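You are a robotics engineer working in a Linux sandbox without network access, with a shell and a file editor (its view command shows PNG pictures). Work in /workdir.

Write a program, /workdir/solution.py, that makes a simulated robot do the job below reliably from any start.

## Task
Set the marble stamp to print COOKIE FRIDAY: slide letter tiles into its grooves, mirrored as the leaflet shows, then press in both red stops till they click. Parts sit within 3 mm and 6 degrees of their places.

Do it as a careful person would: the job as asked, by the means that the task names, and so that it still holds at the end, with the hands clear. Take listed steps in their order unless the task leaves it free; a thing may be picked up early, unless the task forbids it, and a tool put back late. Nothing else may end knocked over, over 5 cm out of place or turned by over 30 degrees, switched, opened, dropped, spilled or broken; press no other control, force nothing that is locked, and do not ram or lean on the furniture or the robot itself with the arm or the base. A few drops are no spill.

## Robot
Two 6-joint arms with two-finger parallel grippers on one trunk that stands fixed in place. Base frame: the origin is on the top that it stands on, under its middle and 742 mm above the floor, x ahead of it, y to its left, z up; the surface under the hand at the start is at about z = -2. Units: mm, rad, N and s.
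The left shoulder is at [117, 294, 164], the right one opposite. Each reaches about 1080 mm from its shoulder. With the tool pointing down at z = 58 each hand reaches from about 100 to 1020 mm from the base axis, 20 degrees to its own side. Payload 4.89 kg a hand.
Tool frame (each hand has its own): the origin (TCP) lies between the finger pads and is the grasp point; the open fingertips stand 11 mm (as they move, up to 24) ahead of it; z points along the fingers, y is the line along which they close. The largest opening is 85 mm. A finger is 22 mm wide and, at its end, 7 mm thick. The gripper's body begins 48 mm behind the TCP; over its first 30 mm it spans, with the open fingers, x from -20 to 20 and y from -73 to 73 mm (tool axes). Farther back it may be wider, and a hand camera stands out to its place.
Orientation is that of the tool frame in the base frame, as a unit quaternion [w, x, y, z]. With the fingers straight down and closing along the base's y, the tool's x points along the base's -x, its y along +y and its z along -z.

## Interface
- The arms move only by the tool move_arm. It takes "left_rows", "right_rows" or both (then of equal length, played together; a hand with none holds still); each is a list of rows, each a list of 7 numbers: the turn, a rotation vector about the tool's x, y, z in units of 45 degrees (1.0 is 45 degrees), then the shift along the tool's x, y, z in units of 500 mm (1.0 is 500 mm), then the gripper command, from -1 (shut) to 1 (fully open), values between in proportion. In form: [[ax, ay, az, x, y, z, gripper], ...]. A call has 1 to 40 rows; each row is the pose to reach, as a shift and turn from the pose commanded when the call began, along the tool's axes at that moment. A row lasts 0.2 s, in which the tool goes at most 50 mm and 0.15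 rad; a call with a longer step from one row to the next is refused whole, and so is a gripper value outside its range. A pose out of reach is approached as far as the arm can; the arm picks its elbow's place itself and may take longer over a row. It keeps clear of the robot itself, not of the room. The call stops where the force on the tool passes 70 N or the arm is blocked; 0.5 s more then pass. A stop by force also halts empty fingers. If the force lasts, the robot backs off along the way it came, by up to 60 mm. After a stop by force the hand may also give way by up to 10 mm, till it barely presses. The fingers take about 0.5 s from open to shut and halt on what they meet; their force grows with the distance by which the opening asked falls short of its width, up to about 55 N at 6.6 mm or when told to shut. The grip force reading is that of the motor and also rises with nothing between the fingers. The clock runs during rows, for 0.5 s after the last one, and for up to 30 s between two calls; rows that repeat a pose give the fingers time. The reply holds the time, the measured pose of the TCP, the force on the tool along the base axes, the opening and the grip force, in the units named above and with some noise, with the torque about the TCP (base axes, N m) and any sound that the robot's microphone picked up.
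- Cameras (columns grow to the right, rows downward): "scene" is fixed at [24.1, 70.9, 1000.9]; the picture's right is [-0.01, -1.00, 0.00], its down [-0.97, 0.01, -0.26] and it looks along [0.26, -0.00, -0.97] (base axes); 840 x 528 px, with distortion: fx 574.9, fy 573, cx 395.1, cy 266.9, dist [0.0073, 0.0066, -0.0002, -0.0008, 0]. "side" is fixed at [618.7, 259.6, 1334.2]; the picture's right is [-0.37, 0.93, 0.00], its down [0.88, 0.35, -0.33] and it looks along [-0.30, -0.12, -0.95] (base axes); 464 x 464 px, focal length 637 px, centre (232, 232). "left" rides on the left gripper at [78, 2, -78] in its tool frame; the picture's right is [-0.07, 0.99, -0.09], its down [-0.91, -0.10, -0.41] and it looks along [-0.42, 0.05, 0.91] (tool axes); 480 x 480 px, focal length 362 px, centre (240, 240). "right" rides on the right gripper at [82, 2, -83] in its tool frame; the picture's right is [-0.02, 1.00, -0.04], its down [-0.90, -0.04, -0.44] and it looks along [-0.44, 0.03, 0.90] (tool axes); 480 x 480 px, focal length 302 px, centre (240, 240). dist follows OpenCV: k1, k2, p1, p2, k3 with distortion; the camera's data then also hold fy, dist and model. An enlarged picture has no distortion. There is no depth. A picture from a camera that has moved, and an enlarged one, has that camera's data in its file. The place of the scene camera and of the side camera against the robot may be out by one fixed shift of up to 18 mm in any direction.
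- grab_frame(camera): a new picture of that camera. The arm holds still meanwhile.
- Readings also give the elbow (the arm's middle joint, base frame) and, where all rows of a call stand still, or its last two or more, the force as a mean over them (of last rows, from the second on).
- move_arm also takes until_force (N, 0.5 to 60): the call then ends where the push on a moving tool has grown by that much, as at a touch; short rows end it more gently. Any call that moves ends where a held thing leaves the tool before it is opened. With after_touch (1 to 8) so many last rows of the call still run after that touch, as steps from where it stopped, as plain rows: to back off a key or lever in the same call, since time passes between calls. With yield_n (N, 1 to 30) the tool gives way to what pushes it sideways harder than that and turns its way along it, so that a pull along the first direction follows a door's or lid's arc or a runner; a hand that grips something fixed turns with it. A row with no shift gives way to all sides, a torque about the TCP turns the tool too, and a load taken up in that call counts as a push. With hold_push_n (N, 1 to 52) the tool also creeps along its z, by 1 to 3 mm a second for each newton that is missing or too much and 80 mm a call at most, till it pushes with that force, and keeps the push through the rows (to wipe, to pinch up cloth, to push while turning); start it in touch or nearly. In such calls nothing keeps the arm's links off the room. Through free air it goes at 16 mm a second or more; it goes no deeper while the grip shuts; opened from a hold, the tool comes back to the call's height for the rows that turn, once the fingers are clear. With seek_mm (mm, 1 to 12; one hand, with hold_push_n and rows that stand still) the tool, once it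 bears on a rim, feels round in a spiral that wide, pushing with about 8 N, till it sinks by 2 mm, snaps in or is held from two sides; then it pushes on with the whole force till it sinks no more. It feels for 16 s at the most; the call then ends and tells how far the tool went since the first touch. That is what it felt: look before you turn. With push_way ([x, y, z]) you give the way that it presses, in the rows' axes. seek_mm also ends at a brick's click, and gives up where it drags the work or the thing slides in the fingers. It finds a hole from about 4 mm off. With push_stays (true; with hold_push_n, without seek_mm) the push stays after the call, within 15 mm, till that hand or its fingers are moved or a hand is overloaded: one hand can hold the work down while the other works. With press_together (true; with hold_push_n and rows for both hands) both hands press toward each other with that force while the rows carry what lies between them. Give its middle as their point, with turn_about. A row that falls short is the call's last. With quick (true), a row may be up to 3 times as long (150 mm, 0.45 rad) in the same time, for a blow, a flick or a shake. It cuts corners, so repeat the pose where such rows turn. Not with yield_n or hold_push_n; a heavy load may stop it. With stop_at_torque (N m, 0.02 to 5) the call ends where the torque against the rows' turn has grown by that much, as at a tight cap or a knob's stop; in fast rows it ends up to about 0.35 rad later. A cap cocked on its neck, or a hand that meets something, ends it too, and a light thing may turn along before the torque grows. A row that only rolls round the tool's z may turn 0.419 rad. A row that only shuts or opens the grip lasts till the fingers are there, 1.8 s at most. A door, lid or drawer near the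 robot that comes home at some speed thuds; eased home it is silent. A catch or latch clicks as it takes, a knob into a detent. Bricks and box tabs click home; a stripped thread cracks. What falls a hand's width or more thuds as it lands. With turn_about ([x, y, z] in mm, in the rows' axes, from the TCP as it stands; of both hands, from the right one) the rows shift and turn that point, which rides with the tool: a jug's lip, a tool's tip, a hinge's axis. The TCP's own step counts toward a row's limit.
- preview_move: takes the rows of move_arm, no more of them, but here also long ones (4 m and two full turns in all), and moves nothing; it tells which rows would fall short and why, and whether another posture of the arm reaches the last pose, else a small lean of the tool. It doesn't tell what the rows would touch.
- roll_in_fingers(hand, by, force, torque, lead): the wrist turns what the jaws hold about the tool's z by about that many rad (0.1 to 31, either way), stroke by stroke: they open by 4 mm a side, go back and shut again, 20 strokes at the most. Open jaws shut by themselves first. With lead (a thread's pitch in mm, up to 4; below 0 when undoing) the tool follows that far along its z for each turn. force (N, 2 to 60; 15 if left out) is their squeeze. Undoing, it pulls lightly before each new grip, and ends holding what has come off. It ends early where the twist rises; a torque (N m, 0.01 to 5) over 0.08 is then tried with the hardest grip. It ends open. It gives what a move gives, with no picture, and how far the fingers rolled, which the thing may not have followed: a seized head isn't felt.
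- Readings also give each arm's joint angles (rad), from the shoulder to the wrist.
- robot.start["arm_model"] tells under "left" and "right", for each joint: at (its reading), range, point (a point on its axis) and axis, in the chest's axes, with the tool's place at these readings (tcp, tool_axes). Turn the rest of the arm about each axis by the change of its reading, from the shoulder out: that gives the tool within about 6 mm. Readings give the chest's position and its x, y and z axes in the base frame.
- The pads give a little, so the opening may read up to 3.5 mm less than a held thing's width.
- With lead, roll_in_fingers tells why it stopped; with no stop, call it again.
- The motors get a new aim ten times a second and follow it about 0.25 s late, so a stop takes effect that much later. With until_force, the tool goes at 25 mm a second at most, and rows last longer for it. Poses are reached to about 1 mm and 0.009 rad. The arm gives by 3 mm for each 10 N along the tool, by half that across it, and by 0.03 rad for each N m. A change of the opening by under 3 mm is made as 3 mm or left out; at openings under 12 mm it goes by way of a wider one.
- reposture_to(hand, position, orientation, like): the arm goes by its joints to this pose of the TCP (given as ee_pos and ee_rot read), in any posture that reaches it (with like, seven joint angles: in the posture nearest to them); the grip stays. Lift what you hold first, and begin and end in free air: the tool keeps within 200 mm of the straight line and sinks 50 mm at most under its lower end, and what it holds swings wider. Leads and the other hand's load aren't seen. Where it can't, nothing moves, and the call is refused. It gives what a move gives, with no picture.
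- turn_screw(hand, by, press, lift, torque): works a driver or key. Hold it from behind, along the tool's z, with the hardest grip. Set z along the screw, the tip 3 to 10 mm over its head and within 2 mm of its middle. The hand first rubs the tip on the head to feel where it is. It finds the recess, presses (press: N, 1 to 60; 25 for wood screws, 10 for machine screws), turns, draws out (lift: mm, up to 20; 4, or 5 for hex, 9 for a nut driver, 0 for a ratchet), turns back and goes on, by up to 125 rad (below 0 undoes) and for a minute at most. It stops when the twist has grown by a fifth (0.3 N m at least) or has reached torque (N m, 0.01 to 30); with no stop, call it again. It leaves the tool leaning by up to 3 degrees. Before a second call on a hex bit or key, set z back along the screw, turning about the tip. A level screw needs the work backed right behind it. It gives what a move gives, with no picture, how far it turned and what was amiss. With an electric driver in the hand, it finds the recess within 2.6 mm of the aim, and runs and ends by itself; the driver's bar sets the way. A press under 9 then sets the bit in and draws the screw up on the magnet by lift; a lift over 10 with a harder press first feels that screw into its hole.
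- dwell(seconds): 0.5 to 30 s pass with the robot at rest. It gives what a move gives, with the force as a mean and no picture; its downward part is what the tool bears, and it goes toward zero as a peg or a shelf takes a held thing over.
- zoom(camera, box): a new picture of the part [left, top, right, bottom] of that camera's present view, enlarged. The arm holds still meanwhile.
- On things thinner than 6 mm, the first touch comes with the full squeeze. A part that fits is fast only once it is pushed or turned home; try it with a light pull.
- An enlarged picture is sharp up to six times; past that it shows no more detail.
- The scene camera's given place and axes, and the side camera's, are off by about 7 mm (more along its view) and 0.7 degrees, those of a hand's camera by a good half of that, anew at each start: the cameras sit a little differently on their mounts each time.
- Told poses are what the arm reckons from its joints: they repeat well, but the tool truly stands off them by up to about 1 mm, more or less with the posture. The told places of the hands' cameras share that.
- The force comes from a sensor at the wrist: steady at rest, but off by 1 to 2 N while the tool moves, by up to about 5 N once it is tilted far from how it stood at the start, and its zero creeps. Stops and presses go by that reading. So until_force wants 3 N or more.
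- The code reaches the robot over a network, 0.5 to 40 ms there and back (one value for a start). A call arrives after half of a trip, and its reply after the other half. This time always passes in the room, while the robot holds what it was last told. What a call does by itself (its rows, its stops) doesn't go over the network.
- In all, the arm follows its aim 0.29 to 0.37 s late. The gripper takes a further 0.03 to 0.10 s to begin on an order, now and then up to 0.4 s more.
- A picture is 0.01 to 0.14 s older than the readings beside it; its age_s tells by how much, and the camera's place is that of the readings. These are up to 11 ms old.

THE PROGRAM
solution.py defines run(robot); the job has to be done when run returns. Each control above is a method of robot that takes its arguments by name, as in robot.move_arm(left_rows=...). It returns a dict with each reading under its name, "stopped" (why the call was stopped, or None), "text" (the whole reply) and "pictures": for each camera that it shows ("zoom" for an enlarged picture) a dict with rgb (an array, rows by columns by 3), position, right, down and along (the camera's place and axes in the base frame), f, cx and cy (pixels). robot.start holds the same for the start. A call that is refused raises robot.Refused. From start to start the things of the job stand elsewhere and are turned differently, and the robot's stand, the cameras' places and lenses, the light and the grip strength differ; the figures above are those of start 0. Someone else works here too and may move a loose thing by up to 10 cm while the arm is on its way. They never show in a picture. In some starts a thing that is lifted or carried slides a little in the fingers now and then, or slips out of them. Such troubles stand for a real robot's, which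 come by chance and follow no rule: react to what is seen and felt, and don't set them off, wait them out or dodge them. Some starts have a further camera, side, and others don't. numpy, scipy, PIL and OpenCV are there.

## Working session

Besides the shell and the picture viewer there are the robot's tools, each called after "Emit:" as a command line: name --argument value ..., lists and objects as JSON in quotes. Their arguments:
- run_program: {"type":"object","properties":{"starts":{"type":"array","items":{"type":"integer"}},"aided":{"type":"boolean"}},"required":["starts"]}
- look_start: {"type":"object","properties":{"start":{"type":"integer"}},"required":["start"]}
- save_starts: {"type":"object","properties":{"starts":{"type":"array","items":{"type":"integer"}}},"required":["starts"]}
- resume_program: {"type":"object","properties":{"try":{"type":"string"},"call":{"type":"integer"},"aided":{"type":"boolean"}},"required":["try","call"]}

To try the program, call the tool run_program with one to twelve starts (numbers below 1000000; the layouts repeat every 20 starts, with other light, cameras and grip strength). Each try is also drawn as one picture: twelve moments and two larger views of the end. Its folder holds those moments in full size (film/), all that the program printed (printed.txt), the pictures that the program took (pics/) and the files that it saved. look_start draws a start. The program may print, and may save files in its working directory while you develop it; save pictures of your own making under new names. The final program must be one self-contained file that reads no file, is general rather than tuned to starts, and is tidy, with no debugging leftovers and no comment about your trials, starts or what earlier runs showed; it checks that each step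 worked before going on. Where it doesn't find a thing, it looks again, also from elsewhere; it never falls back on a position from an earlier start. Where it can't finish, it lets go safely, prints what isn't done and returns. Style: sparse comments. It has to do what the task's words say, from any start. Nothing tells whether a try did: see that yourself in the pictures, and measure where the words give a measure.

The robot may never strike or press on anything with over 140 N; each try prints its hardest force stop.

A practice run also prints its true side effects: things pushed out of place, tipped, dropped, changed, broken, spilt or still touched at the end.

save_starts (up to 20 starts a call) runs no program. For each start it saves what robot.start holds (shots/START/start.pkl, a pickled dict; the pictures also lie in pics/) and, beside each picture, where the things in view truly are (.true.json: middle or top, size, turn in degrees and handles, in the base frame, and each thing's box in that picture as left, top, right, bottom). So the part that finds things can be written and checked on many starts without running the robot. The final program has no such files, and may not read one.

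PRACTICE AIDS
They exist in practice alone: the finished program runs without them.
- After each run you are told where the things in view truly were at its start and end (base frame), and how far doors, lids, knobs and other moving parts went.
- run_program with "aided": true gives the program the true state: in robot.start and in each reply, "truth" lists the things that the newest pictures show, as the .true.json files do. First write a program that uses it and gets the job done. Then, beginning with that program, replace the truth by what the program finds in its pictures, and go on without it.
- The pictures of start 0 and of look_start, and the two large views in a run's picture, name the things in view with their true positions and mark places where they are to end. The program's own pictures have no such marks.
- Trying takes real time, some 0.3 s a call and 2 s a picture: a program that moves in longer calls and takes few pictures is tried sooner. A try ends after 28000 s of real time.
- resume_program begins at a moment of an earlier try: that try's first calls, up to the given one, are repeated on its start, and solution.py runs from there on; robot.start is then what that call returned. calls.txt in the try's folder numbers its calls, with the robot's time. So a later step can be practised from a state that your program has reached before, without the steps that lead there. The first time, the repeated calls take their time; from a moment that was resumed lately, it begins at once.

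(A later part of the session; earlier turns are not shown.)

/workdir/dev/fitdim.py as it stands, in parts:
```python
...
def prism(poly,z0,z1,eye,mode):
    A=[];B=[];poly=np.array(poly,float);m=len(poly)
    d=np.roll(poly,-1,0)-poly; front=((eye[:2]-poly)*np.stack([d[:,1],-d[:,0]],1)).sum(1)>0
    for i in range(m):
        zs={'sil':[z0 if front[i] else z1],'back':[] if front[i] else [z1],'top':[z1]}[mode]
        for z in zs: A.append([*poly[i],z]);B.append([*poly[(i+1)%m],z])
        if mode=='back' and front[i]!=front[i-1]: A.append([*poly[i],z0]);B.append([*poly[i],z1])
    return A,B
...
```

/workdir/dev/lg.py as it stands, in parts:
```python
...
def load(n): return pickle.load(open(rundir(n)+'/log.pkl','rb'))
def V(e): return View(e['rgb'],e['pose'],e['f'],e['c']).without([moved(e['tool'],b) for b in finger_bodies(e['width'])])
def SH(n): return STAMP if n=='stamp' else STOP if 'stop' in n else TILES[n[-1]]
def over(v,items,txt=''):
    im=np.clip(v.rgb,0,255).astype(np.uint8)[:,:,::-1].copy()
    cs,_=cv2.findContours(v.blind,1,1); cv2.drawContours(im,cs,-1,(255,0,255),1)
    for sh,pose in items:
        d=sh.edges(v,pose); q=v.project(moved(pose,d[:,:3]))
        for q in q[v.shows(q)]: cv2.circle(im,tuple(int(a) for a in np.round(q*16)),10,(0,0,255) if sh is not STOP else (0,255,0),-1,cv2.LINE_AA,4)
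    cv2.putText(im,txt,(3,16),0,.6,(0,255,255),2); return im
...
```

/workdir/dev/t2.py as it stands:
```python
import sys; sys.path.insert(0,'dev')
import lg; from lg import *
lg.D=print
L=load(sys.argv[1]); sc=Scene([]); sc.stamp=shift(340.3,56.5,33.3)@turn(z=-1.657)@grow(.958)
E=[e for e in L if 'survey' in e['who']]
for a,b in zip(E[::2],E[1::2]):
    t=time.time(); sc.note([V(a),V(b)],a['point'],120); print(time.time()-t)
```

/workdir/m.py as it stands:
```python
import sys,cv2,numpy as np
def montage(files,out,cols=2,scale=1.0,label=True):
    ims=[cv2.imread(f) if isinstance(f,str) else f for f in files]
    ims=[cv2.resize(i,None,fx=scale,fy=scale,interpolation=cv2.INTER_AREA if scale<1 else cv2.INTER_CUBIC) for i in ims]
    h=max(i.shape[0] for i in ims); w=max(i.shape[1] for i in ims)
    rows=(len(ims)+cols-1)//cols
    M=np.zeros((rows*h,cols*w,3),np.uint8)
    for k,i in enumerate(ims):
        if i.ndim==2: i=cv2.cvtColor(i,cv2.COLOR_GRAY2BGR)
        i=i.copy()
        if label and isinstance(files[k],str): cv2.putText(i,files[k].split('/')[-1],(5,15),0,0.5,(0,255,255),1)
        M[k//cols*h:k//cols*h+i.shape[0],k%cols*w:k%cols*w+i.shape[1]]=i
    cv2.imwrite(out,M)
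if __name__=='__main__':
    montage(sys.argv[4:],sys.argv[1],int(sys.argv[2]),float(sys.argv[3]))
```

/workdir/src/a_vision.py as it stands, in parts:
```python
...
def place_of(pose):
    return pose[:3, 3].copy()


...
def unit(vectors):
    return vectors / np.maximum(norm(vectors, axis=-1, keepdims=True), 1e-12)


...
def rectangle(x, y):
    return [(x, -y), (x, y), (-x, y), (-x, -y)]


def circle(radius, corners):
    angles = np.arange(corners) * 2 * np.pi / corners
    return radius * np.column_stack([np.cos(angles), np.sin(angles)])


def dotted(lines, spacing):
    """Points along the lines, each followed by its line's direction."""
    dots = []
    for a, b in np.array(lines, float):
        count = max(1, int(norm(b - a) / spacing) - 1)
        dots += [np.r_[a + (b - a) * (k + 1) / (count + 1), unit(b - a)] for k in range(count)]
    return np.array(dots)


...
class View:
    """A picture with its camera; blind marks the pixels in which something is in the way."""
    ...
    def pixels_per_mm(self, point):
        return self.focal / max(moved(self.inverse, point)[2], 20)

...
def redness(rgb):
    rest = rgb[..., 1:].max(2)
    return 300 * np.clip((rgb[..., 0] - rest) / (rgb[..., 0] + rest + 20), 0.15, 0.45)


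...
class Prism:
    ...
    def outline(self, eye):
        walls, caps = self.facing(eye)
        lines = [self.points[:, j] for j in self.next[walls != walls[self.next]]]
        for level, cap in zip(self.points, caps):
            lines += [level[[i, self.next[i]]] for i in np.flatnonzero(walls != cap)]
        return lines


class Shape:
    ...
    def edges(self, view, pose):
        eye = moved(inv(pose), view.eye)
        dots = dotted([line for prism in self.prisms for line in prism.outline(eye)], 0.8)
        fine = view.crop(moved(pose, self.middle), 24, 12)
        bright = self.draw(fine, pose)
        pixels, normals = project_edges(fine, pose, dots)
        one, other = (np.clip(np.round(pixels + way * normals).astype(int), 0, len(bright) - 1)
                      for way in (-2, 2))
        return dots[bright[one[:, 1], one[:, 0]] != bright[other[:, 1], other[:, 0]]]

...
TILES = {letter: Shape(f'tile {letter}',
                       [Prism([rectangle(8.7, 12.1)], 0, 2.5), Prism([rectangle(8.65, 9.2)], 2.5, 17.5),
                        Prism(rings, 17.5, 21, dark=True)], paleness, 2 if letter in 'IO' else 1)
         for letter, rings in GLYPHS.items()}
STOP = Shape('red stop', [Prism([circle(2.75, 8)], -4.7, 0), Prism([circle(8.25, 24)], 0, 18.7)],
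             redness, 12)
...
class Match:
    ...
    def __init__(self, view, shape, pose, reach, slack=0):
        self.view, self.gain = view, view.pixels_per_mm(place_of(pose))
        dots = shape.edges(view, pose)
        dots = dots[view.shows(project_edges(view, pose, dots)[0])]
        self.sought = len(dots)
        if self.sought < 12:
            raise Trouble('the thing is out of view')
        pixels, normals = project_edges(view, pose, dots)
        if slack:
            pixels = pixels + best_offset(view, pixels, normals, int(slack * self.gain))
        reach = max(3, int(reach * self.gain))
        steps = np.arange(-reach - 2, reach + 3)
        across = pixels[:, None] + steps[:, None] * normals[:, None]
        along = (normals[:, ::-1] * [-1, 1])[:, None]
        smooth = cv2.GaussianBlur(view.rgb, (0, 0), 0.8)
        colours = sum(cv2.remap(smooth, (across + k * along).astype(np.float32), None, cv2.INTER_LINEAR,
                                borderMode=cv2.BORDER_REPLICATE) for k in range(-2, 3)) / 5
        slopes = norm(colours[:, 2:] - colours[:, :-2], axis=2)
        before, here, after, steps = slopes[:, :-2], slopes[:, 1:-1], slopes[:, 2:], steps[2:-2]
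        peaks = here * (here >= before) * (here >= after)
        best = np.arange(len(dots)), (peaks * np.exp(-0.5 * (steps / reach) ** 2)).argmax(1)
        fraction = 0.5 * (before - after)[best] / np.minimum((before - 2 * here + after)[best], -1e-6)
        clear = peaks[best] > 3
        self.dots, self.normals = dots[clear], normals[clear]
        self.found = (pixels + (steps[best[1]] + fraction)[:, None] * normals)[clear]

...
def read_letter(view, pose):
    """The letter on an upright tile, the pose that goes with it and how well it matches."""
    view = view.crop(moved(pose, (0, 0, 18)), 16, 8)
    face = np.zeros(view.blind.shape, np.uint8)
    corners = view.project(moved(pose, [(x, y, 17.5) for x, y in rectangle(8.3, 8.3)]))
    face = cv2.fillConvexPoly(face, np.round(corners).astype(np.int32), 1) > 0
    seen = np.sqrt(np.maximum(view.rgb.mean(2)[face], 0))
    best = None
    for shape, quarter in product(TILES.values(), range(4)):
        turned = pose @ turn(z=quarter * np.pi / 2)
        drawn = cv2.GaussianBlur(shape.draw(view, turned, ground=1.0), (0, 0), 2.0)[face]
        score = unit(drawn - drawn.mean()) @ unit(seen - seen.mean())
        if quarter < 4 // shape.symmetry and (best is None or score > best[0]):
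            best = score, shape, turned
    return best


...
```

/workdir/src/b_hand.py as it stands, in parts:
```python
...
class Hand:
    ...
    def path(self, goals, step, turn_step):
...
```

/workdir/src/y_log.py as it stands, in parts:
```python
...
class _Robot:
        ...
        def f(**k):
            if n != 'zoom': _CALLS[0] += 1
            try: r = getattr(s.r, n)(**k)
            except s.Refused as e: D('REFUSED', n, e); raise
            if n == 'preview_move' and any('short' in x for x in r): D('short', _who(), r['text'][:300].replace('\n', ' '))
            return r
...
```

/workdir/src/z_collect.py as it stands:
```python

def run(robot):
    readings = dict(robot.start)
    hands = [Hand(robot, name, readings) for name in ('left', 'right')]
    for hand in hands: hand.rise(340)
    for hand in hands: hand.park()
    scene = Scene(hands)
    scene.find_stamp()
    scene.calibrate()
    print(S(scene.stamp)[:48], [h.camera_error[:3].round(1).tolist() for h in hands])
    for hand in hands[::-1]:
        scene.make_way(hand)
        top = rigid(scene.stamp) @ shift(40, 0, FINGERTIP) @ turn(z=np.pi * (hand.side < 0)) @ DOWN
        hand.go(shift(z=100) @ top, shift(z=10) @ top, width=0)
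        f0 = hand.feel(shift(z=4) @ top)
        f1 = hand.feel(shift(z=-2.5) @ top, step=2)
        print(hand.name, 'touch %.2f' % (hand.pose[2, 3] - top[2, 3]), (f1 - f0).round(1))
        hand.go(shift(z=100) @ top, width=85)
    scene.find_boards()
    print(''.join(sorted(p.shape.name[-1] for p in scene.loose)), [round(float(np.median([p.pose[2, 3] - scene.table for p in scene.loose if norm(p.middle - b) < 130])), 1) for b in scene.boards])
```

View /workdir/v/a.png

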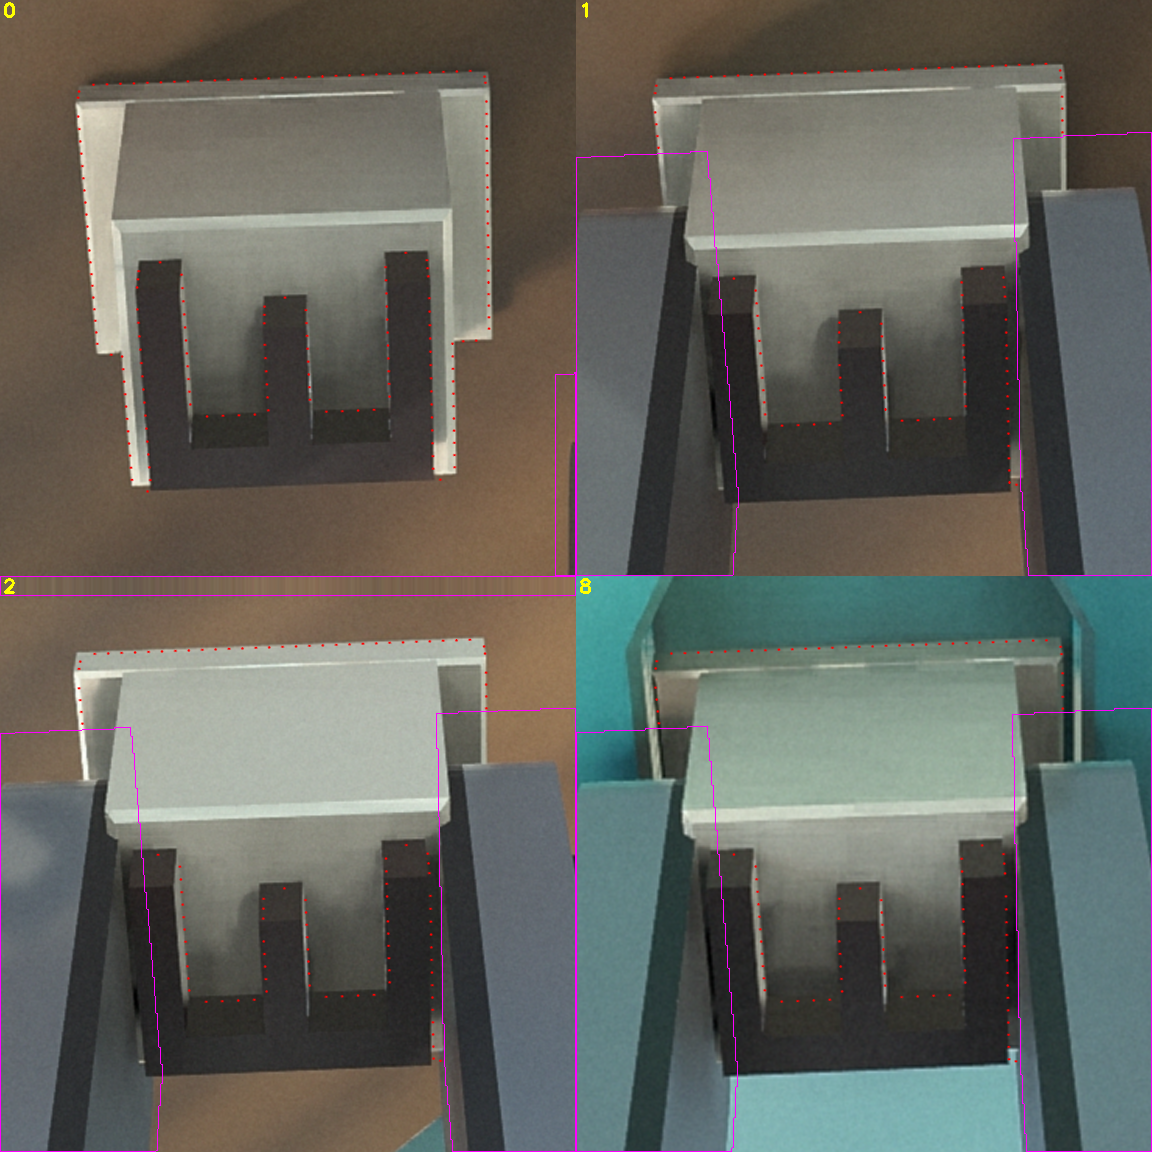

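```bash
cd /workdir && python3 - <<'E'
p='src/a_vision.py'; s=open(p).read()
s=s.replace("""[Prism([rectangle(8.7, 12.1)], 0, 2.5), Prism([rectangle(8.65, 9.2)], 2.5, 17.5),
                        Prism(rings, 17.5, 21, dark=True)]""","""[Prism([rectangle(8.75, 12.2)], 0, 2.5), Prism([rectangle(8.65, 9.2)], 2.5, 17.9),
                        Prism(rings, 17.9, 21, dark=True)]""")
s=s.replace("Prism([circle(8.25, 24)], 0, 18.7)","Prism([circle(8.38, 36)], 0, 18.4)")
s=s.replace("(x, y, 17.5) for x, y in rectangle(8.3, 8.3)","(x, y, 17.9) for x, y in rectangle(8.3, 8.3)")
s=s.replace('''def dotted(lines, spacing):
    """Points along the lines, each followed by its line's direction."""
    dots = []
    for a, b in np.array(lines, float):
        count = max(1, int(norm(b - a) / spacing) - 1)
''','''def dotted(lines, spacing, sight=(0, 0, 1)):
    """Points along the lines, evenly spaced as seen along sight, each with its line's direction."""
    dots = []
    for a, b in np.array(lines, float):
        count = max(1, int(norm(np.cross(b - a, sight)) / spacing) - 1)
''')
s=s.replace("for line in prism.outline(eye)], 0.8)","for line in prism.outline(eye)], 0.8, unit(eye))")
s=s.replace("""        self.view, self.gain = view, view.pixels_per_mm(place_of(pose))
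""","""        if shape is STOP:
            view = View(np.dstack([redness(view.rgb)] * 3), view.pose, view.focal, view.centre, view.blind)
        self.view, self.gain = view, view.pixels_per_mm(place_of(pose))
""")
open(p,'w').write(s)
E
OMP_NUM_THREADS=1 python3 dev/t3.py | head -11;  OMP_NUM_THREADS=1 python3 dev/t2.py 9 | grep -E "stop|tile [OF]"; cat src/a_vision.py src/b_hand.py src/c_job.py src/z_collect.py src/y_log.py > solution.py
```

```text
0 hover e [329.86 309.65  11.05] yaw -54.07 s 0.9556 lean [0. 0.] 0.92 [ 0.2  -0.32  0.05  0.    0.   -0.  ] 0.08 0.79574645
1 grip e [330.17 309.61  11.28] yaw -54.15 s 0.9556 lean [-1.6 -1.3] 0.97 [ 0.21  0.22  0.23  0.   -0.04 -0.  ] 0.06 0.810228
2 held e [330.02 309.61  51.64] yaw -54.15 s 0.9556 lean [-2.2 -2. ] 0.93 [-0.1  -0.17  0.05  0.   -0.02  0.  ] 0.06 0.8045975
7 mouth [354.97 -10.31  36.51] yaw -95.24 s 0.9556 lean [-2.4 -0. ] 0.95 [ 0.14  0.06  0.33  0.   -0.    0.  ] 0.06 0.77285796
8 in [354.52 -10.31  28.38] yaw -95.15 s 0.9556 lean [-2.7  0. ] 0.94 [-0.16 -0.11  0.11 -0.   -0.01  0.  ] 0.06 0.7494059
7 mouth [340.66  56.26  34.1 ] yaw -95.17 s 0.9556 lean [0. 0.] 0.94 [ 0.45  0.23  0.    0.    0.   -0.  ] 0.04 
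16 hole [340.36  56.97  34.1 ] yaw -95.43 s 0.9556 lean [0. 0.] 0.66 [-0.23 -0.13  0.    0.    0.   -0.01] 0.04 
10 hover s [240.52 319.63   9.54] yaw 0.00 s 0.9556 lean [0. 0.] 1.0 [-0.48  1.63 -1.46  0.    0.    0.  ] 0.09 
11 held s [240.25 318.74  56.42] yaw 0.00 s 0.9556 lean [0.9 0.4] 0.96 [-0.53 -0.23 -0.58  0.02  0.01  0.  ] 0.08 
16 hole [317.95  20.18  35.78] yaw -24.90 s 0.9556 lean [ 0.7 -0.4] 0.5 [-0.02 -0.14 -0.33  0.01 -0.    0.  ] 0.08 
18 after s [316.4   21.03  24.71] yaw -95.12 s 0.9556 lean [0. 0.] 0.54 [-2.   -0.39 -3.66  0.    0.    0.  ] 0.08 
id tile F 0.82 0.83 sup 0.70 read 0.86 [ 244.11 -215.34    9.76] yaw -131.3 12.9
id red stop 0.98 0.99 sup 0.63 read 0.98 [ 188.23 -194.1    10.65] yaw 15.50  13.8
id tile O 0.85 0.74 sup 0.97 read 0.93 [291.91 323.96  10.07] yaw -5.90 s 0 13.2
id tile O 0.76 0.59 sup 0.84 read 0.91 [222.76 277.3    9.31] yaw -7.51 s 0 12.4
id red stop 0.98 0.96 sup 0.65 read 0.98 [240.82 317.73  11.55] yaw 15.21 s 0 14.7
```

Emit:
run_program --starts '[3,6,7,8,13,16]' --aided true

```text
start 3: the program ran to its end; ended at 107 s after 81 calls; force stops 0; side effects: none; picture: runs/010_start3/film.png
truly, at the start (base frame, mm): letter e tile middle [257.0, 231.0, 20.0], turned 120.0 degrees; letter i tile middle [221.0, -295.0, 20.0], turned -127.0 degrees; letter k tile middle [101.0, -271.0, 20.0], turned -24.0 degrees; letter o tile middle [334.0, 279.0, 20.0], turned -50.0 degrees; letter o tile middle [155.0, -286.0, 20.0], turned 57.0 degrees; letter c tile middle [220.0, -160.0, 20.0], turned 29.0 degrees; letter y tile middle [246.0, -200.0, 20.0], turned 164.0 degrees; letter a tile middle [310.0, 213.0, 20.0], turned 138.0 degrees; letter d tile middle [344.0, 359.0, 20.0], turned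 -112.0 degrees; letter i tile middle [297.0, 305.0, 20.0], turned 87.0 degrees; letter r tile middle [166.0, -240.0, 20.0], turned 4.0 degrees; letter f tile middle [281.0, 365.0, 20.0], turned 156.0 degrees; red stop middle [235.0, 278.0, 17.0], turned -81.0 degrees; red stop middle [136.0, -205.0, 17.0], turned -154.0 degrees; cookie stamp leaflet middle [505.0, -64.0, 130.0], turned -96.0 degrees; washing-up liquid middle [499.0, 256.0, 109.0], turned -169.0 degrees
truly, at the end (base frame, mm): letter e tile middle [257.0, 231.0, 20.0], turned 120.0 degrees; letter i tile middle [221.0, -295.0, 20.0], turned -127.0 degrees; letter k tile middle [101.0, -271.0, 20.0], turned -24.0 degrees; letter o tile middle [334.0, 279.0, 20.0], turned -50.0 degrees; letter o tile middle [155.0, -286.0, 20.0], turned 57.0 degrees; letter c tile middle [220.0, -160.0, 20.0], turned 29.0 degrees; letter y tile middle [246.0, -200.0, 20.0], turned 164.0 degrees; letter a tile middle [310.0, 213.0, 20.0], turned 138.0 degrees; letter d tile middle [344.0, 359.0, 20.0], turned -112.0 degrees; letter i tile middle [297.0, 305.0, 20.0], turned 87.0 degrees; letter r tile middle [166.0, -240.0, 20.0], turned 4.0 degrees; letter f tile middle [281.0, 365.0, 20.0], turned 156.0 degrees; red stop middle [235.0, 278.0, 17.0], turned -81.0 degrees; red stop middle [136.0, -205.0, 17.0], turned -154.0 degrees; washing-up liquid middle [499.0, 256.0, 109.0], turned -169.0 degrees; letter t tile middle [360.0, 248.0, 20.0], turned -77.0 degrees
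[284.37  52.03  33.42] yaw -64.87 s 1.0211 lean  [[-0.9, 2.0, 2.1], [3.4, 2.9, -5.7]]
right touch -0.02 [-1.6 -1.4  7. ]
left touch -0.22 [-0.9  1.   6.7]
CDFIILORTUYp [11.3, 12.5]

start 6: the program ran to its end; ended at 85 s after 72 calls; force stops 0; side effects: none; picture: runs/010_start6/film.png
truly, at the start (base frame, mm): letter e tile middle [343.0, 278.0, 24.0], turned -93.0 degrees; letter i tile middle [351.0, 354.0, 24.0], turned -91.0 degrees; letter k tile middle [329.0, 226.0, 24.0], turned -132.0 degrees; letter o tile middle [261.0, -295.0, 24.0], turned 97.0 degrees; letter o tile middle [229.0, -166.0, 24.0], turned 160.0 degrees; letter c tile middle [389.0, 277.0, 24.0], turned -28.0 degrees; letter y tile middle [299.0, -190.0, 24.0], turned -112.0 degrees; letter a tile middle [289.0, 276.0, 24.0], turned -174.0 degrees; letter d tile middle [410.0, 330.0, 24.0], turned 123.0 degrees; letter i tile middle [155.0, -285.0, 24.0], turned -175.0 degrees; letter r tile middle [206.0, -270.0, 24.0], turned -143.0 degrees; letter f tile middle [237.0, -244.0, 24.0], turned 98.0 degrees; red stop middle [296.0, 312.0, 21.0], turned 30.0 degrees; red stop middle [182.0, -215.0, 21.0], turned -75.0 degrees; cookie stamp leaflet middle [553.0, 7.0, 125.0], turned -98.0 degrees; washing-up liquid middle [415.0, -426.0, 113.0], turned 45.0 degrees
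truly, at the end (base frame, mm): letter e tile middle [343.0, 278.0, 24.0], turned -93.0 degrees; letter i tile middle [351.0, 354.0, 24.0], turned -91.0 degrees; letter k tile middle [329.0, 226.0, 24.0], turned -132.0 degrees; letter o tile middle [261.0, -295.0, 24.0], turned 97.0 degrees; letter o tile middle [229.0, -166.0, 24.0], turned 160.0 degrees; letter c tile middle [389.0, 277.0, 24.0], turned -28.0 degrees; letter y tile middle [299.0, -190.0, 24.0], turned -112.0 degrees; letter a tile middle [289.0, 276.0, 24.0], turned -174.0 degrees; letter d tile middle [410.0, 330.0, 24.0], turned 123.0 degrees; letter i tile middle [155.0, -285.0, 24.0], turned -175.0 degrees; letter r tile middle [206.0, -270.0, 24.0], turned -143.0 degrees; letter f tile middle [237.0, -244.0, 24.0], turned 98.0 degrees; red stop middle [296.0, 312.0, 21.0], turned 30.0 degrees; red stop middle [182.0, -215.0, 21.0], turned -75.0 degrees; letter t tile middle [393.0, 232.0, 24.0], turned -103.0 degrees; first letter board middle [351.0, 300.0, 7.0], turned -103.0 degrees
[348.45  22.01  36.59] yaw -90.02 s 1.0019 lean  [[-0.6, 2.2, 0.2], [2.3, 0.2, -5.7]]
right touch 1.41 [-2.6 -1.9 11.8]
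left touch 1.11 [-2.1  2.9 10.7]
CDIOT [10.9, 12.5]

start 7: the program ran to its end; ended at 100 s after 78 calls; force stops 0; side effects: none; picture: runs/010_start7/film.png
truly, at the start (base frame, mm): letter e tile middle [352.0, -259.0, 24.0], turned -19.0 degrees; letter i tile middle [343.0, -357.0, 24.0], turned -83.0 degrees; letter k tile middle [264.0, -374.0, 24.0], turned 121.0 degrees; letter o tile middle [399.0, 208.0, 24.0], turned -38.0 degrees; letter o tile middle [293.0, 181.0, 24.0], turned -114.0 degrees; letter c tile middle [386.0, -362.0, 24.0], turned -145.0 degrees; letter y tile middle [415.0, -255.0, 24.0], turned -136.0 degrees; letter a tile middle [355.0, 254.0, 24.0], turned 20.0 degrees; letter d tile middle [436.0, 246.0, 24.0], turned -107.0 degrees; letter i tile middle [362.0, 137.0, 24.0], turned 146.0 degrees; letter r tile middle [341.0, -300.0, 24.0], turned 37.0 degrees; letter f tile middle [351.0, 197.0, 24.0], turned -174.0 degrees; red stop middle [306.0, 224.0, 20.0], turned -168.0 degrees; red stop middle [278.0, -305.0, 20.0], turned -53.0 degrees; cookie stamp leaflet middle [618.0, -9.0, 123.0], turned -97.0 degrees; letter t tile middle [409.0, 148.0, 24.0], turned -100.0 degrees
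truly, at the end (base frame, mm): letter e tile middle [352.0, -259.0, 24.0], turned -19.0 degrees; letter i tile middle [343.0, -357.0, 24.0], turned -83.0 degrees; letter k tile middle [264.0, -374.0, 24.0], turned 121.0 degrees; letter o tile middle [399.0, 208.0, 24.0], turned -38.0 degrees; letter o tile middle [293.0, 181.0, 24.0], turned -114.0 degrees; letter c tile middle [386.0, -362.0, 24.0], turned -145.0 degrees; letter y tile middle [415.0, -255.0, 24.0], turned -136.0 degrees; letter a tile middle [355.0, 254.0, 24.0], turned 20.0 degrees; letter d tile middle [436.0, 246.0, 24.0], turned -107.0 degrees; letter i tile middle [362.0, 137.0, 24.0], turned 146.0 degrees; letter r tile middle [341.0, -300.0, 24.0], turned 37.0 degrees; letter f tile middle [351.0, 197.0, 24.0], turned -174.0 degrees; red stop middle [306.0, 224.0, 20.0], turned -168.0 degrees; red stop middle [278.0, -305.0, 20.0], turned -53.0 degrees; letter t tile middle [409.0, 148.0, 24.0], turned -100.0 degrees; first letter board middle [362.0, 214.0, 6.0], turned -100.0 degrees
[390.58 -42.74  36.73] yaw -127.16 s 1.0116 lean [[-0.8, 1.3, -2.7], [-0.9, 3.2, -0.4]]
right touch 0.07 [-2.8 -1.6  8. ]
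left touch 0.37 [-1.4  2.6  7.7]
CDEFIIKLOORTUYp [7.8, 10.8]

start 8: the program ran to its end; ended at 88 s after 73 calls; force stops 0; side effects: none; picture: runs/010_start8/film.png
truly, at the start (base frame, mm): letter e tile middle [345.0, -330.0, 20.0], turned -126.0 degrees; letter i tile middle [270.0, -283.0, 20.0], turned -98.0 degrees; letter k tile middle [248.0, -353.0, 20.0], turned -150.0 degrees; letter o tile middle [266.0, 264.0, 20.0], turned 112.0 degrees; letter o tile middle [286.0, -215.0, 20.0], turned -167.0 degrees; letter c tile middle [311.0, 247.0, 20.0], turned 43.0 degrees; letter y tile middle [340.0, -227.0, 20.0], turned 147.0 degrees; letter a tile middle [273.0, 179.0, 20.0], turned -143.0 degrees; letter d tile middle [319.0, 327.0, 20.0], turned 62.0 degrees; letter i tile middle [228.0, 172.0, 20.0], turned -19.0 degrees; letter r tile middle [305.0, -324.0, 20.0], turned -31.0 degrees; letter f tile middle [254.0, 305.0, 20.0], turned -166.0 degrees; red stop middle [202.0, 239.0, 17.0], turned 100.0 degrees; red stop middle [226.0, -296.0, 17.0], turned -166.0 degrees; cookie stamp leaflet middle [561.0, 25.0, 129.0], turned -84.0 degrees; tumbler middle [484.0, -297.0, 41.0], turned 84.0 degrees
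truly, at the end (base frame, mm): letter e tile middle [345.0, -330.0, 20.0], turned -126.0 degrees; letter i tile middle [270.0, -283.0, 20.0], turned -98.0 degrees; letter k tile middle [248.0, -353.0, 20.0], turned -150.0 degrees; letter o tile middle [266.0, 264.0, 20.0], turned 112.0 degrees; letter o tile middle [286.0, -215.0, 20.0], turned -167.0 degrees; letter c tile middle [311.0, 247.0, 20.0], turned 43.0 degrees; letter y tile middle [340.0, -227.0, 20.0], turned 147.0 degrees; letter a tile middle [273.0, 179.0, 20.0], turned -143.0 degrees; letter d tile middle [319.0, 327.0, 20.0], turned 62.0 degrees; letter i tile middle [228.0, 172.0, 20.0], turned -19.0 degrees; letter r tile middle [305.0, -324.0, 20.0], turned -31.0 degrees; letter f tile middle [254.0, 305.0, 20.0], turned -166.0 degrees; red stop middle [202.0, 239.0, 17.0], turned 100.0 degrees; red stop middle [226.0, -296.0, 17.0], turned -166.0 degrees; letter t tile middle [328.0, 195.0, 20.0], turned -83.0 degrees; first letter board middle [261.0, 246.0, 2.0], turned -83.0 degrees
[325.78  12.74  33.78] yaw -68.29 s 1.0489 lean  [[-2.1, 0.6, -2.8], [2.5, -2.3, 0.8]]
right touch 0.42 [-1.4 -1.8  7.1]
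left touch 0.42 [-1.8  1.5  7.4]
ACDEFIILOORTUYp [13.2, 14.8]

start 13: the program ran to its end; ended at 94 s after 74 calls; force stops 0; side effects: none; picture: runs/010_start13/film.png
truly, at the start (base frame, mm): letter e tile middle [262.0, 333.0, 20.0], turned -82.0 degrees; letter i tile middle [236.0, 422.0, 20.0], turned 23.0 degrees; letter k tile middle [301.0, -53.0, 20.0], turned -102.0 degrees; letter o tile middle [393.0, -84.0, 20.0], turned 142.0 degrees; letter o tile middle [347.0, -168.0, 20.0], turned 20.0 degrees; letter c tile middle [321.0, -116.0, 20.0], turned 34.0 degrees; letter y tile middle [279.0, 467.0, 20.0], turned 140.0 degrees; letter a tile middle [221.0, 387.0, 20.0], turned -128.0 degrees; letter d tile middle [342.0, -47.0, 20.0], turned -71.0 degrees; letter i tile middle [303.0, 351.0, 20.0], turned 77.0 degrees; letter r tile middle [221.0, 300.0, 20.0], turned 168.0 degrees; letter f tile middle [305.0, -184.0, 20.0], turned 144.0 degrees; red stop middle [275.0, -151.0, 17.0], turned -46.0 degrees; red stop middle [193.0, 366.0, 17.0], turned -169.0 degrees; cookie stamp leaflet middle [553.0, 135.0, 130.0], turned -79.0 degrees; marble cookie stamp middle [316.0, 161.0, 15.0], turned -82.0 degrees
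truly, at the end (base frame, mm): letter e tile middle [262.0, 333.0, 20.0], turned -82.0 degrees; letter i tile middle [236.0, 422.0, 20.0], turned 23.0 degrees; letter k tile middle [301.0, -53.0, 20.0], turned -102.0 degrees; letter o tile middle [393.0, -84.0, 20.0], turned 142.0 degrees; letter o tile middle [347.0, -168.0, 20.0], turned 20.0 degrees; letter c tile middle [321.0, -116.0, 20.0], turned 34.0 degrees; letter y tile middle [279.0, 467.0, 20.0], turned 140.0 degrees; letter a tile middle [221.0, 387.0, 20.0], turned -128.0 degrees; letter d tile middle [342.0, -47.0, 20.0], turned -71.0 degrees; letter i tile middle [303.0, 351.0, 20.0], turned 77.0 degrees; letter r tile middle [221.0, 300.0, 20.0], turned 168.0 degrees; letter f tile middle [305.0, -184.0, 20.0], turned 144.0 degrees; red stop middle [275.0, -151.0, 17.0], turned -46.0 degrees; red stop middle [193.0, 366.0, 17.0], turned -169.0 degrees; letter l tile middle [306.0, 395.0, 20.0], turned -76.0 degrees; second letter board middle [249.0, 380.0, 2.0], turned -76.0 degrees
[316.33 160.59  33.  ] yaw -82.00 s 1.0369 lean  [[-4.3, -0.8, -4.2], [4.6, 0.3, 0.1]]
right touch 0.90 [-1.5 -2.5 10.1]
left touch 1.00 [-2.6  2.4  8.8]
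ACDFIIKLOTUY [13.5, 14.6]

start 16: the program ran to its end; ended at 104 s after 80 calls; force stops 0; side effects: none; picture: runs/010_start16/film.png
truly, at the start (base frame, mm): letter e tile middle [370.0, -254.0, 19.0], turned -116.0 degrees; letter i tile middle [230.0, 397.0, 19.0], turned -63.0 degrees; letter k tile middle [237.0, 263.0, 19.0], turned 71.0 degrees; letter o tile middle [285.0, -176.0, 19.0], turned 1.0 degrees; letter o tile middle [307.0, -216.0, 19.0], turned -92.0 degrees; letter c tile middle [304.0, -254.0, 19.0], turned 67.0 degrees; letter y tile middle [346.0, -171.0, 19.0], turned 162.0 degrees; letter a tile middle [314.0, 349.0, 19.0], turned 63.0 degrees; letter d tile middle [281.0, 401.0, 19.0], turned -90.0 degrees; letter i tile middle [249.0, 342.0, 19.0], turned 70.0 degrees; letter r tile middle [260.0, -260.0, 19.0], turned 60.0 degrees; letter f tile middle [267.0, 292.0, 19.0], turned -87.0 degrees; red stop middle [201.0, 315.0, 15.0], turned -167.0 degrees; red stop middle [241.0, -209.0, 15.0], turned 159.0 degrees; cookie stamp leaflet middle [556.0, 170.0, 132.0], turned -76.0 degrees; tumbler middle [555.0, -287.0, 42.0], turned 29.0 degrees
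truly, at the end (base frame, mm): letter e tile middle [370.0, -254.0, 19.0], turned -116.0 degrees; letter i tile middle [230.0, 397.0, 19.0], turned -63.0 degrees; letter k tile middle [237.0, 263.0, 19.0], turned 71.0 degrees; letter o tile middle [285.0, -176.0, 19.0], turned 1.0 degrees; letter o tile middle [307.0, -216.0, 19.0], turned -92.0 degrees; letter c tile middle [304.0, -254.0, 19.0], turned 67.0 degrees; letter y tile middle [346.0, -171.0, 19.0], turned 162.0 degrees; letter a tile middle [314.0, 349.0, 19.0], turned 63.0 degrees; letter d tile middle [281.0, 401.0, 19.0], turned -90.0 degrees; letter i tile middle [249.0, 342.0, 19.0], turned 70.0 degrees; letter r tile middle [260.0, -260.0, 19.0], turned 60.0 degrees; letter f tile middle [267.0, 292.0, 19.0], turned -87.0 degrees; red stop middle [201.0, 315.0, 15.0], turned -167.0 degrees; red stop middle [241.0, -209.0, 15.0], turned 159.0 degrees; letter t tile middle [321.0, 298.0, 19.0], turned -72.0 degrees; first letter board middle [252.0, 332.0, 2.0], turned -72.0 degrees
[345.46 109.5   30.61] yaw -94.01 s 0.9561 lean  [[-4.3, 2.2, 2.0], [-1.5, -1.1, -0.2]]
right touch 0.89 [-2.1 -2.2  7.9]
left touch 0.59 [-1.6  0.9  8.6]
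CEIILOORUYp [6.6, 4.8]
```

```bash
cd /workdir && sed -i "s|def rundir(n): return .*|def rundir(n): return glob.glob('runs/%03d_start%s'%(int(str(n).split('/')[0]),(str(n).split('/')+['*'])[1]))[0]|" dev/lg.py && for s in 6 16; do grep -E "\] id" runs/010_start$s/trace.txt | cut -c1-100; done; grep -E "from_above|fit.*calib" runs/010_start16/trace.txt | cut -c1-125 | awk 'NR%2==0 || /from_above/' | tail -22
```

```text
[63] fit [14, 15] identify<note tile L sup 0.45 d [ 0.73  0.42 -1.28] [0.  0.  1.9] -> [ 294.  -241.
[63] id tile L 0.91 0.92 sup 0.45 read 0.46 [ 294.02 -241.36    8.29] yaw -103.1 9.8
[63] fit [14, 15] identify<note tile I sup 0.46 d [-0.78  0.35 -4.23] [0.  0.  4.3] -> [ 153.9 -285.
[63] id tile I 0.84 0.82 sup 0.46 read 0.94 [ 153.93 -284.96    5.45] yaw 4.30 s 6.9
[63] fit [14, 15] identify<note tile F sup 0.59 d [-0.99  0.13 -5.44] [0.  0.  7.7] -> [ 238.  -246.
[63] id tile F 0.84 0.82 sup 0.59 read 0.46 [ 238.04 -246.02    4.18] yaw 97.73  5.7
[63] fit [14, 15] identify<note tile Y sup 0.38 d [-0.47  0.25  0.63] [ 0.   0.  -7.7] -> [ 301.  -1
[63] id tile Y 0.84 0.87 sup 0.38 read 0.94 [ 300.96 -190.77   10.3 ] yaw -112.7 11.8
[63] fit [14, 15] identify<note tile O sup 0.47 d [0.52 0.94 3.72] [0.  0.  6.4] -> [ 260.9 -295.7  
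[63] id tile U 0.80 0.79 sup 0.47 read 0.51 [ 260.86 -295.67   13.18] yaw -83.61 14.7
[63] fit [14, 15] identify<note tile U sup 0.40 d [0.48 0.68 4.16] [0.  0.  3.3] -> [ 196.1 -160.1  
[63] id tile U 0.85 0.87 sup 0.40 read 0.82 [ 196.07 -160.11   13.86] yaw -101.7 15.3
[63] fit [14, 15] identify<note tile R sup 0.43 d [ 0.47 -0.07  1.08] [0. 0. 5.] -> [ 205.3 -271.   
[63] id tile A 0.77 0.71 sup 0.43 read 0.42 [ 205.3  -271.02   10.71] yaw -144.9 12.2
[63] fit [14, 15] identify<note tile O sup 0.56 d [ 0.17  0.17 -2.13] [ 0.   0.  -5.8] -> [ 230.3 -1
[63] id tile O 0.79 0.79 sup 0.56 read 0.81 [ 230.27 -166.67    9.45] yaw 159.22 10.9
[63] fit [14, 15] identify<note tile L sup 0.28 d [-0.32  0.19 -2.94] [0. 0. 3.] -> [ 186.4 -218.7  
[63] id tile L 0.57 0.42 sup 0.28 read 0.71 [ 186.35 -218.72    4.74] yaw -11.99 6.2
[63] fit [14, 15] identify<note red stop sup 0.32 d [ 0.63  0.1  -0.36] [0.  0.  2.6] -> [ 183.8 -21
[63] id red stop 0.97 0.96 sup 0.32 read 0.97 [ 183.78 -215.12   13.19] yaw 17.60  14.7
[72] fit [17, 18] identify<note tile I sup 0.66 d [ 0.32  0.84 -2.96] [ 0.   0.  -2.1] -> [351.6 356
[72] id tile I 0.88 0.85 sup 0.66 read 0.67 [351.59 356.52   9.05] yaw 87.90 s 1 10.5
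[72] fit [17, 18] identify<note tile T sup 0.67 d [ 0.31 -0.54 -1.74] [0.  0.  1.4] -> [392.6 232.7 
[72] id tile T 0.90 0.85 sup 0.67 read 0.76 [392.63 232.67  10.13] yaw -103.58 s 11.6
[72] fit [17, 18] identify<note tile C sup 0.65 d [ 1.1   0.16 -0.14] [0.  0.  1.5] -> [390.2 277.6 
[72] id tile C 0.89 0.72 sup 0.65 read 0.95 [390.24 277.63  11.89] yaw -28.46 s  13.4
[72] fit [17, 18] identify<note tile D sup 0.60 d [-0.75  0.33  3.35] [0.  0.  2.9] -> [411.4 330.4 
[72] id tile D 0.85 0.79 sup 0.60 read 0.93 [411.44 330.38  15.45] yaw 122.90 s  16.9
[72] fit [17, 18] identify<note tile A sup 0.42 d [-0.07 -0.18  1.28] [ 0.   0.  -0.1] -> [289.  278
[72] id tile A 0.76 0.61 sup 0.42 read 0.57 [289.05 278.04   9.3 ] yaw 179.92 s  10.8
[72] fit [17, 18] identify<note tile E sup 0.56 d [-0.2  -1.11 -1.1 ] [ 0.  0. -4.] -> [342.6 279.7 
[72] id tile K 0.78 0.68 sup 0.56 read 0.45 [342.64 279.73   8.8 ] yaw -94.02 s  10.3
[72] fit [17, 18] identify<note tile K sup 0.58 d [-0.36 -1.07  2.93] [0.  0.  2.9] -> [328.3 229.  
[72] id tile F 0.76 0.56 sup 0.58 read 0.49 [328.27 229.05  12.8 ] yaw -132.14 s 14.3
[72] fit [17, 18] identify<note red stop sup 0.31 d [-0.13 -0.4  -3.06] [0.  0.  0.3] -> [296.7 314.
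[72] id red stop 0.98 0.97 sup 0.31 read 0.98 [296.68 314.49   8.91] yaw 0.33 s 1. 10.4
[71] fit [17, 18] identify<note tile L sup 0.76 d [-0.08 -0.29  0.81] [ 0.   0.  -0.4] -> [ 350.1 -2
[71] id tile L 0.90 0.91 sup 0.76 read 0.95 [ 350.1  -209.34    0.92] yaw -90.36 6.6
[71] fit [17, 18] identify<note tile Y sup 0.72 d [-0.11 -0.01  0.2 ] [ 0.   0.  -3.6] -> [ 347.1 -1
[71] id tile Y 0.90 0.90 sup 0.72 read 0.97 [ 347.11 -169.56    0.35] yaw 161.42 6.1
[71] fit [17, 18] identify<note tile C sup 0.73 d [ 0.18 -0.    0.53] [0.  0.  6.7] -> [ 304.4 -254.
[71] id tile C 0.82 0.78 sup 0.73 read 0.95 [ 304.45 -254.63    0.64] yaw 66.66  6.4
[71] fit [17, 18] identify<note tile O sup 0.77 d [ 0.2  -0.01  0.79] [ 0.   0.  -1.8] -> [ 307.3 -2
[71] id tile O 0.83 0.82 sup 0.77 read 0.93 [ 307.32 -215.63    0.89] yaw 88.21  6.6
[71] fit [17, 18] identify<note tile E sup 0.72 d [-0.03  0.28 -0.28] [0.  0.  4.1] -> [ 3.715e+02 -
[71] id tile E 0.75 0.68 sup 0.72 read 0.90 [ 3.7151e+02 -2.5507e+02 -1.3000e-01 5.6
[71] fit [17, 18] identify<note tile U sup 0.90 d [-0.04 -0.14  1.04] [ 0.   0.  -0.5] -> [ 240.7 -1
[71] id tile U 0.87 0.90 sup 0.90 read 0.95 [ 240.69 -153.55    1.07] yaw -90.54 6.8
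[71] fit [17, 18] identify<note tile O sup 0.77 d [ 0.14  0.04 -0.81] [0.  0.  0.9] -> [ 285.7 -174.
[71] id tile O 0.84 0.86 sup 0.77 read 0.95 [ 285.68 -174.69    1.19] yaw 0.93 s 6.9
[71] fit [17, 18] identify<note tile R sup 0.83 d [-0.05 -0.14 -0.09] [0.  0.  0.1] -> [ 259.4 -259.
[71] id tile R 0.81 0.77 sup 0.83 read 0.92 [ 259.42 -259.82    0.  ] yaw 60.05  5.7
[71] fit [17, 18] identify<note tile L sup 0.28 d [0.2  0.79 0.49] [ 0.   0.  -1.4] -> [ 243.8 -209.
[71] id tile L 0.65 0.29 sup 0.28 read 0.64 [ 243.84 -209.22   -1.29] yaw 13.57  4.4
[71] fit [6, 18] identify<note red stop sup 0.76 d [ 0.16 -0.02  1.32] [ 0.   0.  -1.6] -> [ 240.3 -
[71] id red stop 0.97 0.96 sup 0.76 read 0.97 [ 240.27 -208.64    1.3 ] yaw 13.42  7.0
[80] fit [20, 21] identify<note tile I sup 0.53 d [ 0.59 -0.64 -3.01] [ 0.   0.  -3.3] -> [229.9 400
[80] id tile I 0.92 0.82 sup 0.53 read 0.96 [229.89 400.29  -2.56] yaw 116.70 s  3.2
[80] fit [20, 21] identify<note tile I sup 0.51 d [ 0.16  0.3  -1.46] [ 0.  0. -5.] -> [248.6 342.7 
[80] id tile I 0.89 0.83 sup 0.51 read 0.88 [248.58 342.73   0.76] yaw 69.96 s 0 6.5
[80] fit [20, 21] identify<note tile T sup 0.43 d [-0.04 -0.34 -0.44] [0.  0.  3.3] -> [ 3.216e+02  
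[80] id tile T 0.90 0.81 sup 0.43 read 0.90 [ 3.2156e+02  2.9765e+02 -2.0000e-01 5.5
[80] fit [20, 21] identify<note tile F sup 0.23 d [-0.   -0.29  0.04] [0.  0.  2.2] -> [2.668e+02 2.
[80] id tile F 0.90 0.80 sup 0.23 read 0.80 [2.6681e+02 2.9219e+02 2.1000e-01] y 5.9
[80] fit [20, 21] identify<note tile D sup 0.49 d [-0.05  0.39 -0.05] [ 0.   0.  -0.7] -> [2.817e+02
[80] id tile D 0.86 0.86 sup 0.49 read 0.93 [2.8167e+02 4.0304e+02 2.2000e-01] y 5.9
[80] fit [20, 21] identify<note tile A sup 0.43 d [0.16 0.16 0.45] [0.  0.  2.9] -> [314.9 350.4   0
[80] id tile A 0.82 0.80 sup 0.43 read 0.88 [314.89 350.42   0.76] yaw 62.90 s 0 6.5
[80] fit [20, 21] identify<note tile K sup 0.47 d [0.17 0.12 0.95] [ 0.   0.  -3.9] -> [236.3 262.7 
[80] id tile K 0.82 0.71 sup 0.47 read 0.82 [236.29 262.71   1.02] yaw 71.10 s 0 6.7
[80] fit [20, 21] identify<note red stop sup 0.45 d [0.02 0.01 1.  ] [0.  0.  1.2] -> [200.1 315.9  
[80] id red stop 0.98 0.97 sup 0.45 read 0.98 [200.06 315.9    3.07] yaw 1.22 s 0. 8.8
[5] mv l from_above<find_stamp t 8.3 [339.7 -34.4 455.1] e [-0.03  1.06 -0.36] [-0.  1.  1.] F [-0.3, -0.5, -0.4] M [0.09, -0
[10] fit [2] calibrate<run stamp sup 0.80 d [ 2.8  -3.34  0.  ] [ 0.  0. -0.] -> [341.2 111.7  34. ] -94.2
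[13] fit [3] calibrate<run stamp sup 0.77 d [ 6.35 -0.73  0.  ] [0.  0.  0.5] -> [341.9 106.7  34. ] -93.8
[16] fit [4] calibrate<run stamp sup 0.80 d [ 0.03 -0.42  0.  ] [0. 0. 0.] -> [344.  109.9  31.4] -94.1
[19] fit [5] calibrate<run stamp sup 0.91 d [-1.4 -0.1  0. ] [ 0.   0.  -0.4] -> [345.1 109.2  29.4] -94.1
[23] fit [6] calibrate<run stamp sup 0.76 d [-2.97  0.31  0.  ] [ 0.   0.  -0.1] -> [345.7 111.   30.4] -94.4
[26] fit [7] calibrate<run stamp sup 0.75 d [-1.09 -0.15  0.  ] [ 0.   0.  -0.1] -> [345.5 110.3  30.4] -94.3
[29] fit [8] calibrate<run stamp sup 0.75 d [-0.87 -0.15  0.  ] [ 0.  0. -0.] -> [345.5 110.2  30.6] -94.2
[33] fit [9] calibrate<run stamp sup 0.91 d [-5.84 -0.95  0.  ] [ 0.   0.  -0.1] -> [345.  115.2  30.4] -94.1
[36] fit [10] calibrate<run stamp sup 0.78 d [-1.31  1.39  0.  ] [0.  0.  0.1] -> [347.  110.6  30.4] -93.9
[39] fit [11] calibrate<run stamp sup 0.62 d [0.1  0.52 0.  ] [0.  0.  0.2] -> [346.1 109.3  30.5] -93.8
[42] fit [12] calibrate<run stamp sup 0.74 d [-0.4   0.14  0.  ] [0. 0. 0.] -> [345.8 109.7  30.4] -94.0
[46] fit [13] calibrate<run stamp sup 0.80 d [-0.38 -0.64  0.  ] [ 0.  0. -0.] -> [345.  109.8  30.4] -94.1
[49] fit [14] calibrate<run stamp sup 0.75 d [-0.56 -0.42  0.  ] [0. 0. 0.] -> [345.1 110.1  30.5] -94.0
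[52] fit [15] calibrate<run stamp sup 0.80 d [ 0.73 -0.17  0.  ] [ 0.   0.  -0.1] -> [345.2 108.8  30.5] -94.0
[65] mv r from_above<find_boards t 92.1 [348.7 -93.3 433.5] e [-0.03 -0.27  0.49] [-0. -6. -1.] F [0.2, -0.9, 0.2] M [0.12, 0
[68] mv r from_above<survey t 93.7 [ 377.2 -211.4  343.5] e [ 0.24 -0.88  0.24] [-6. -1.  0.] F [0.7, 0.0, -0.2] M [-0.02, 0.
[70] mv r from_above<survey t 95.0 [ 303.9 -129.5  343.5] e [ 0.55 -0.21  0.11] [ 1. -2.  1.] F [0.3, -0.7, 0.4] M [0.11, 0.0
[74] mv l from_above<find_boards t 101.3 [364.7 341.2 428.3] e [-0.23  0.19 -0.33] [ 1. -0.  4.] F [-0.2, -0.5, 0.0] M [0.09,
[77] mv l from_above<survey t 103.0 [277.7 257.4 338.3] e [ 0.48 -0.15  0.35] [-5.  3. -1.] F [-0.4, -0.4, 0.5] M [0.07, -0.0
[79] mv l from_above<survey t 104.2 [323.  357.7 338.3] e [ 0.33 -0.06 -0.3 ] [ 3.  1. -2.] F [0.1, -0.7, 0.1] M [0.1, 0.0, 0
```

```bash
cd /workdir && export OMP_NUM_THREADS=1; for s in 3 6 7 8 13 16; do python3 -c "
import json,glob
F=sorted(glob.glob('runs/010_start$s/pics/*zoom*.json')); F=[f for f in F if 'true' not in f]
print($s,[json.load(open(f)).get('age_s') for f in F][-8:])"; done; python3 - <<'E'
import sys; sys.path.insert(0,'dev')
from lg import *
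ims=[]
for r,idx in (('10/6',(14,15)),('10/16',(20,21)),('10/13',(-2,-1))):
    L=load(r)
    for i in idx: ims.append(over(V(L[i]),[(SH(f['name']),f['pose']) for f in L[i]['fits']][:3],r))
montage(ims,'v/a.png',3,1)
E
```

```text
3 [0.031, 0.028, 0.05, 0.021, 0.05, 0.026, 0.03, 0.025]
6 [0.023, 0.025, 0.036, 0.045, 0.042, 0.036, 0.021, 0.042]
7 [0.113, 0.108, 0.13, 0.122, 0.131, 0.131, 0.123, 0.109]
8 [0.036, 0.031, 0.028, 0.032, 0.051, 0.05, 0.031, 0.05]
13 [0.02, 0.05, 0.029, 0.035, 0.04, 0.03, 0.046, 0.031]
16 [0.105, 0.108, 0.1, 0.089, 0.089, 0.103, 0.115, 0.116]
```

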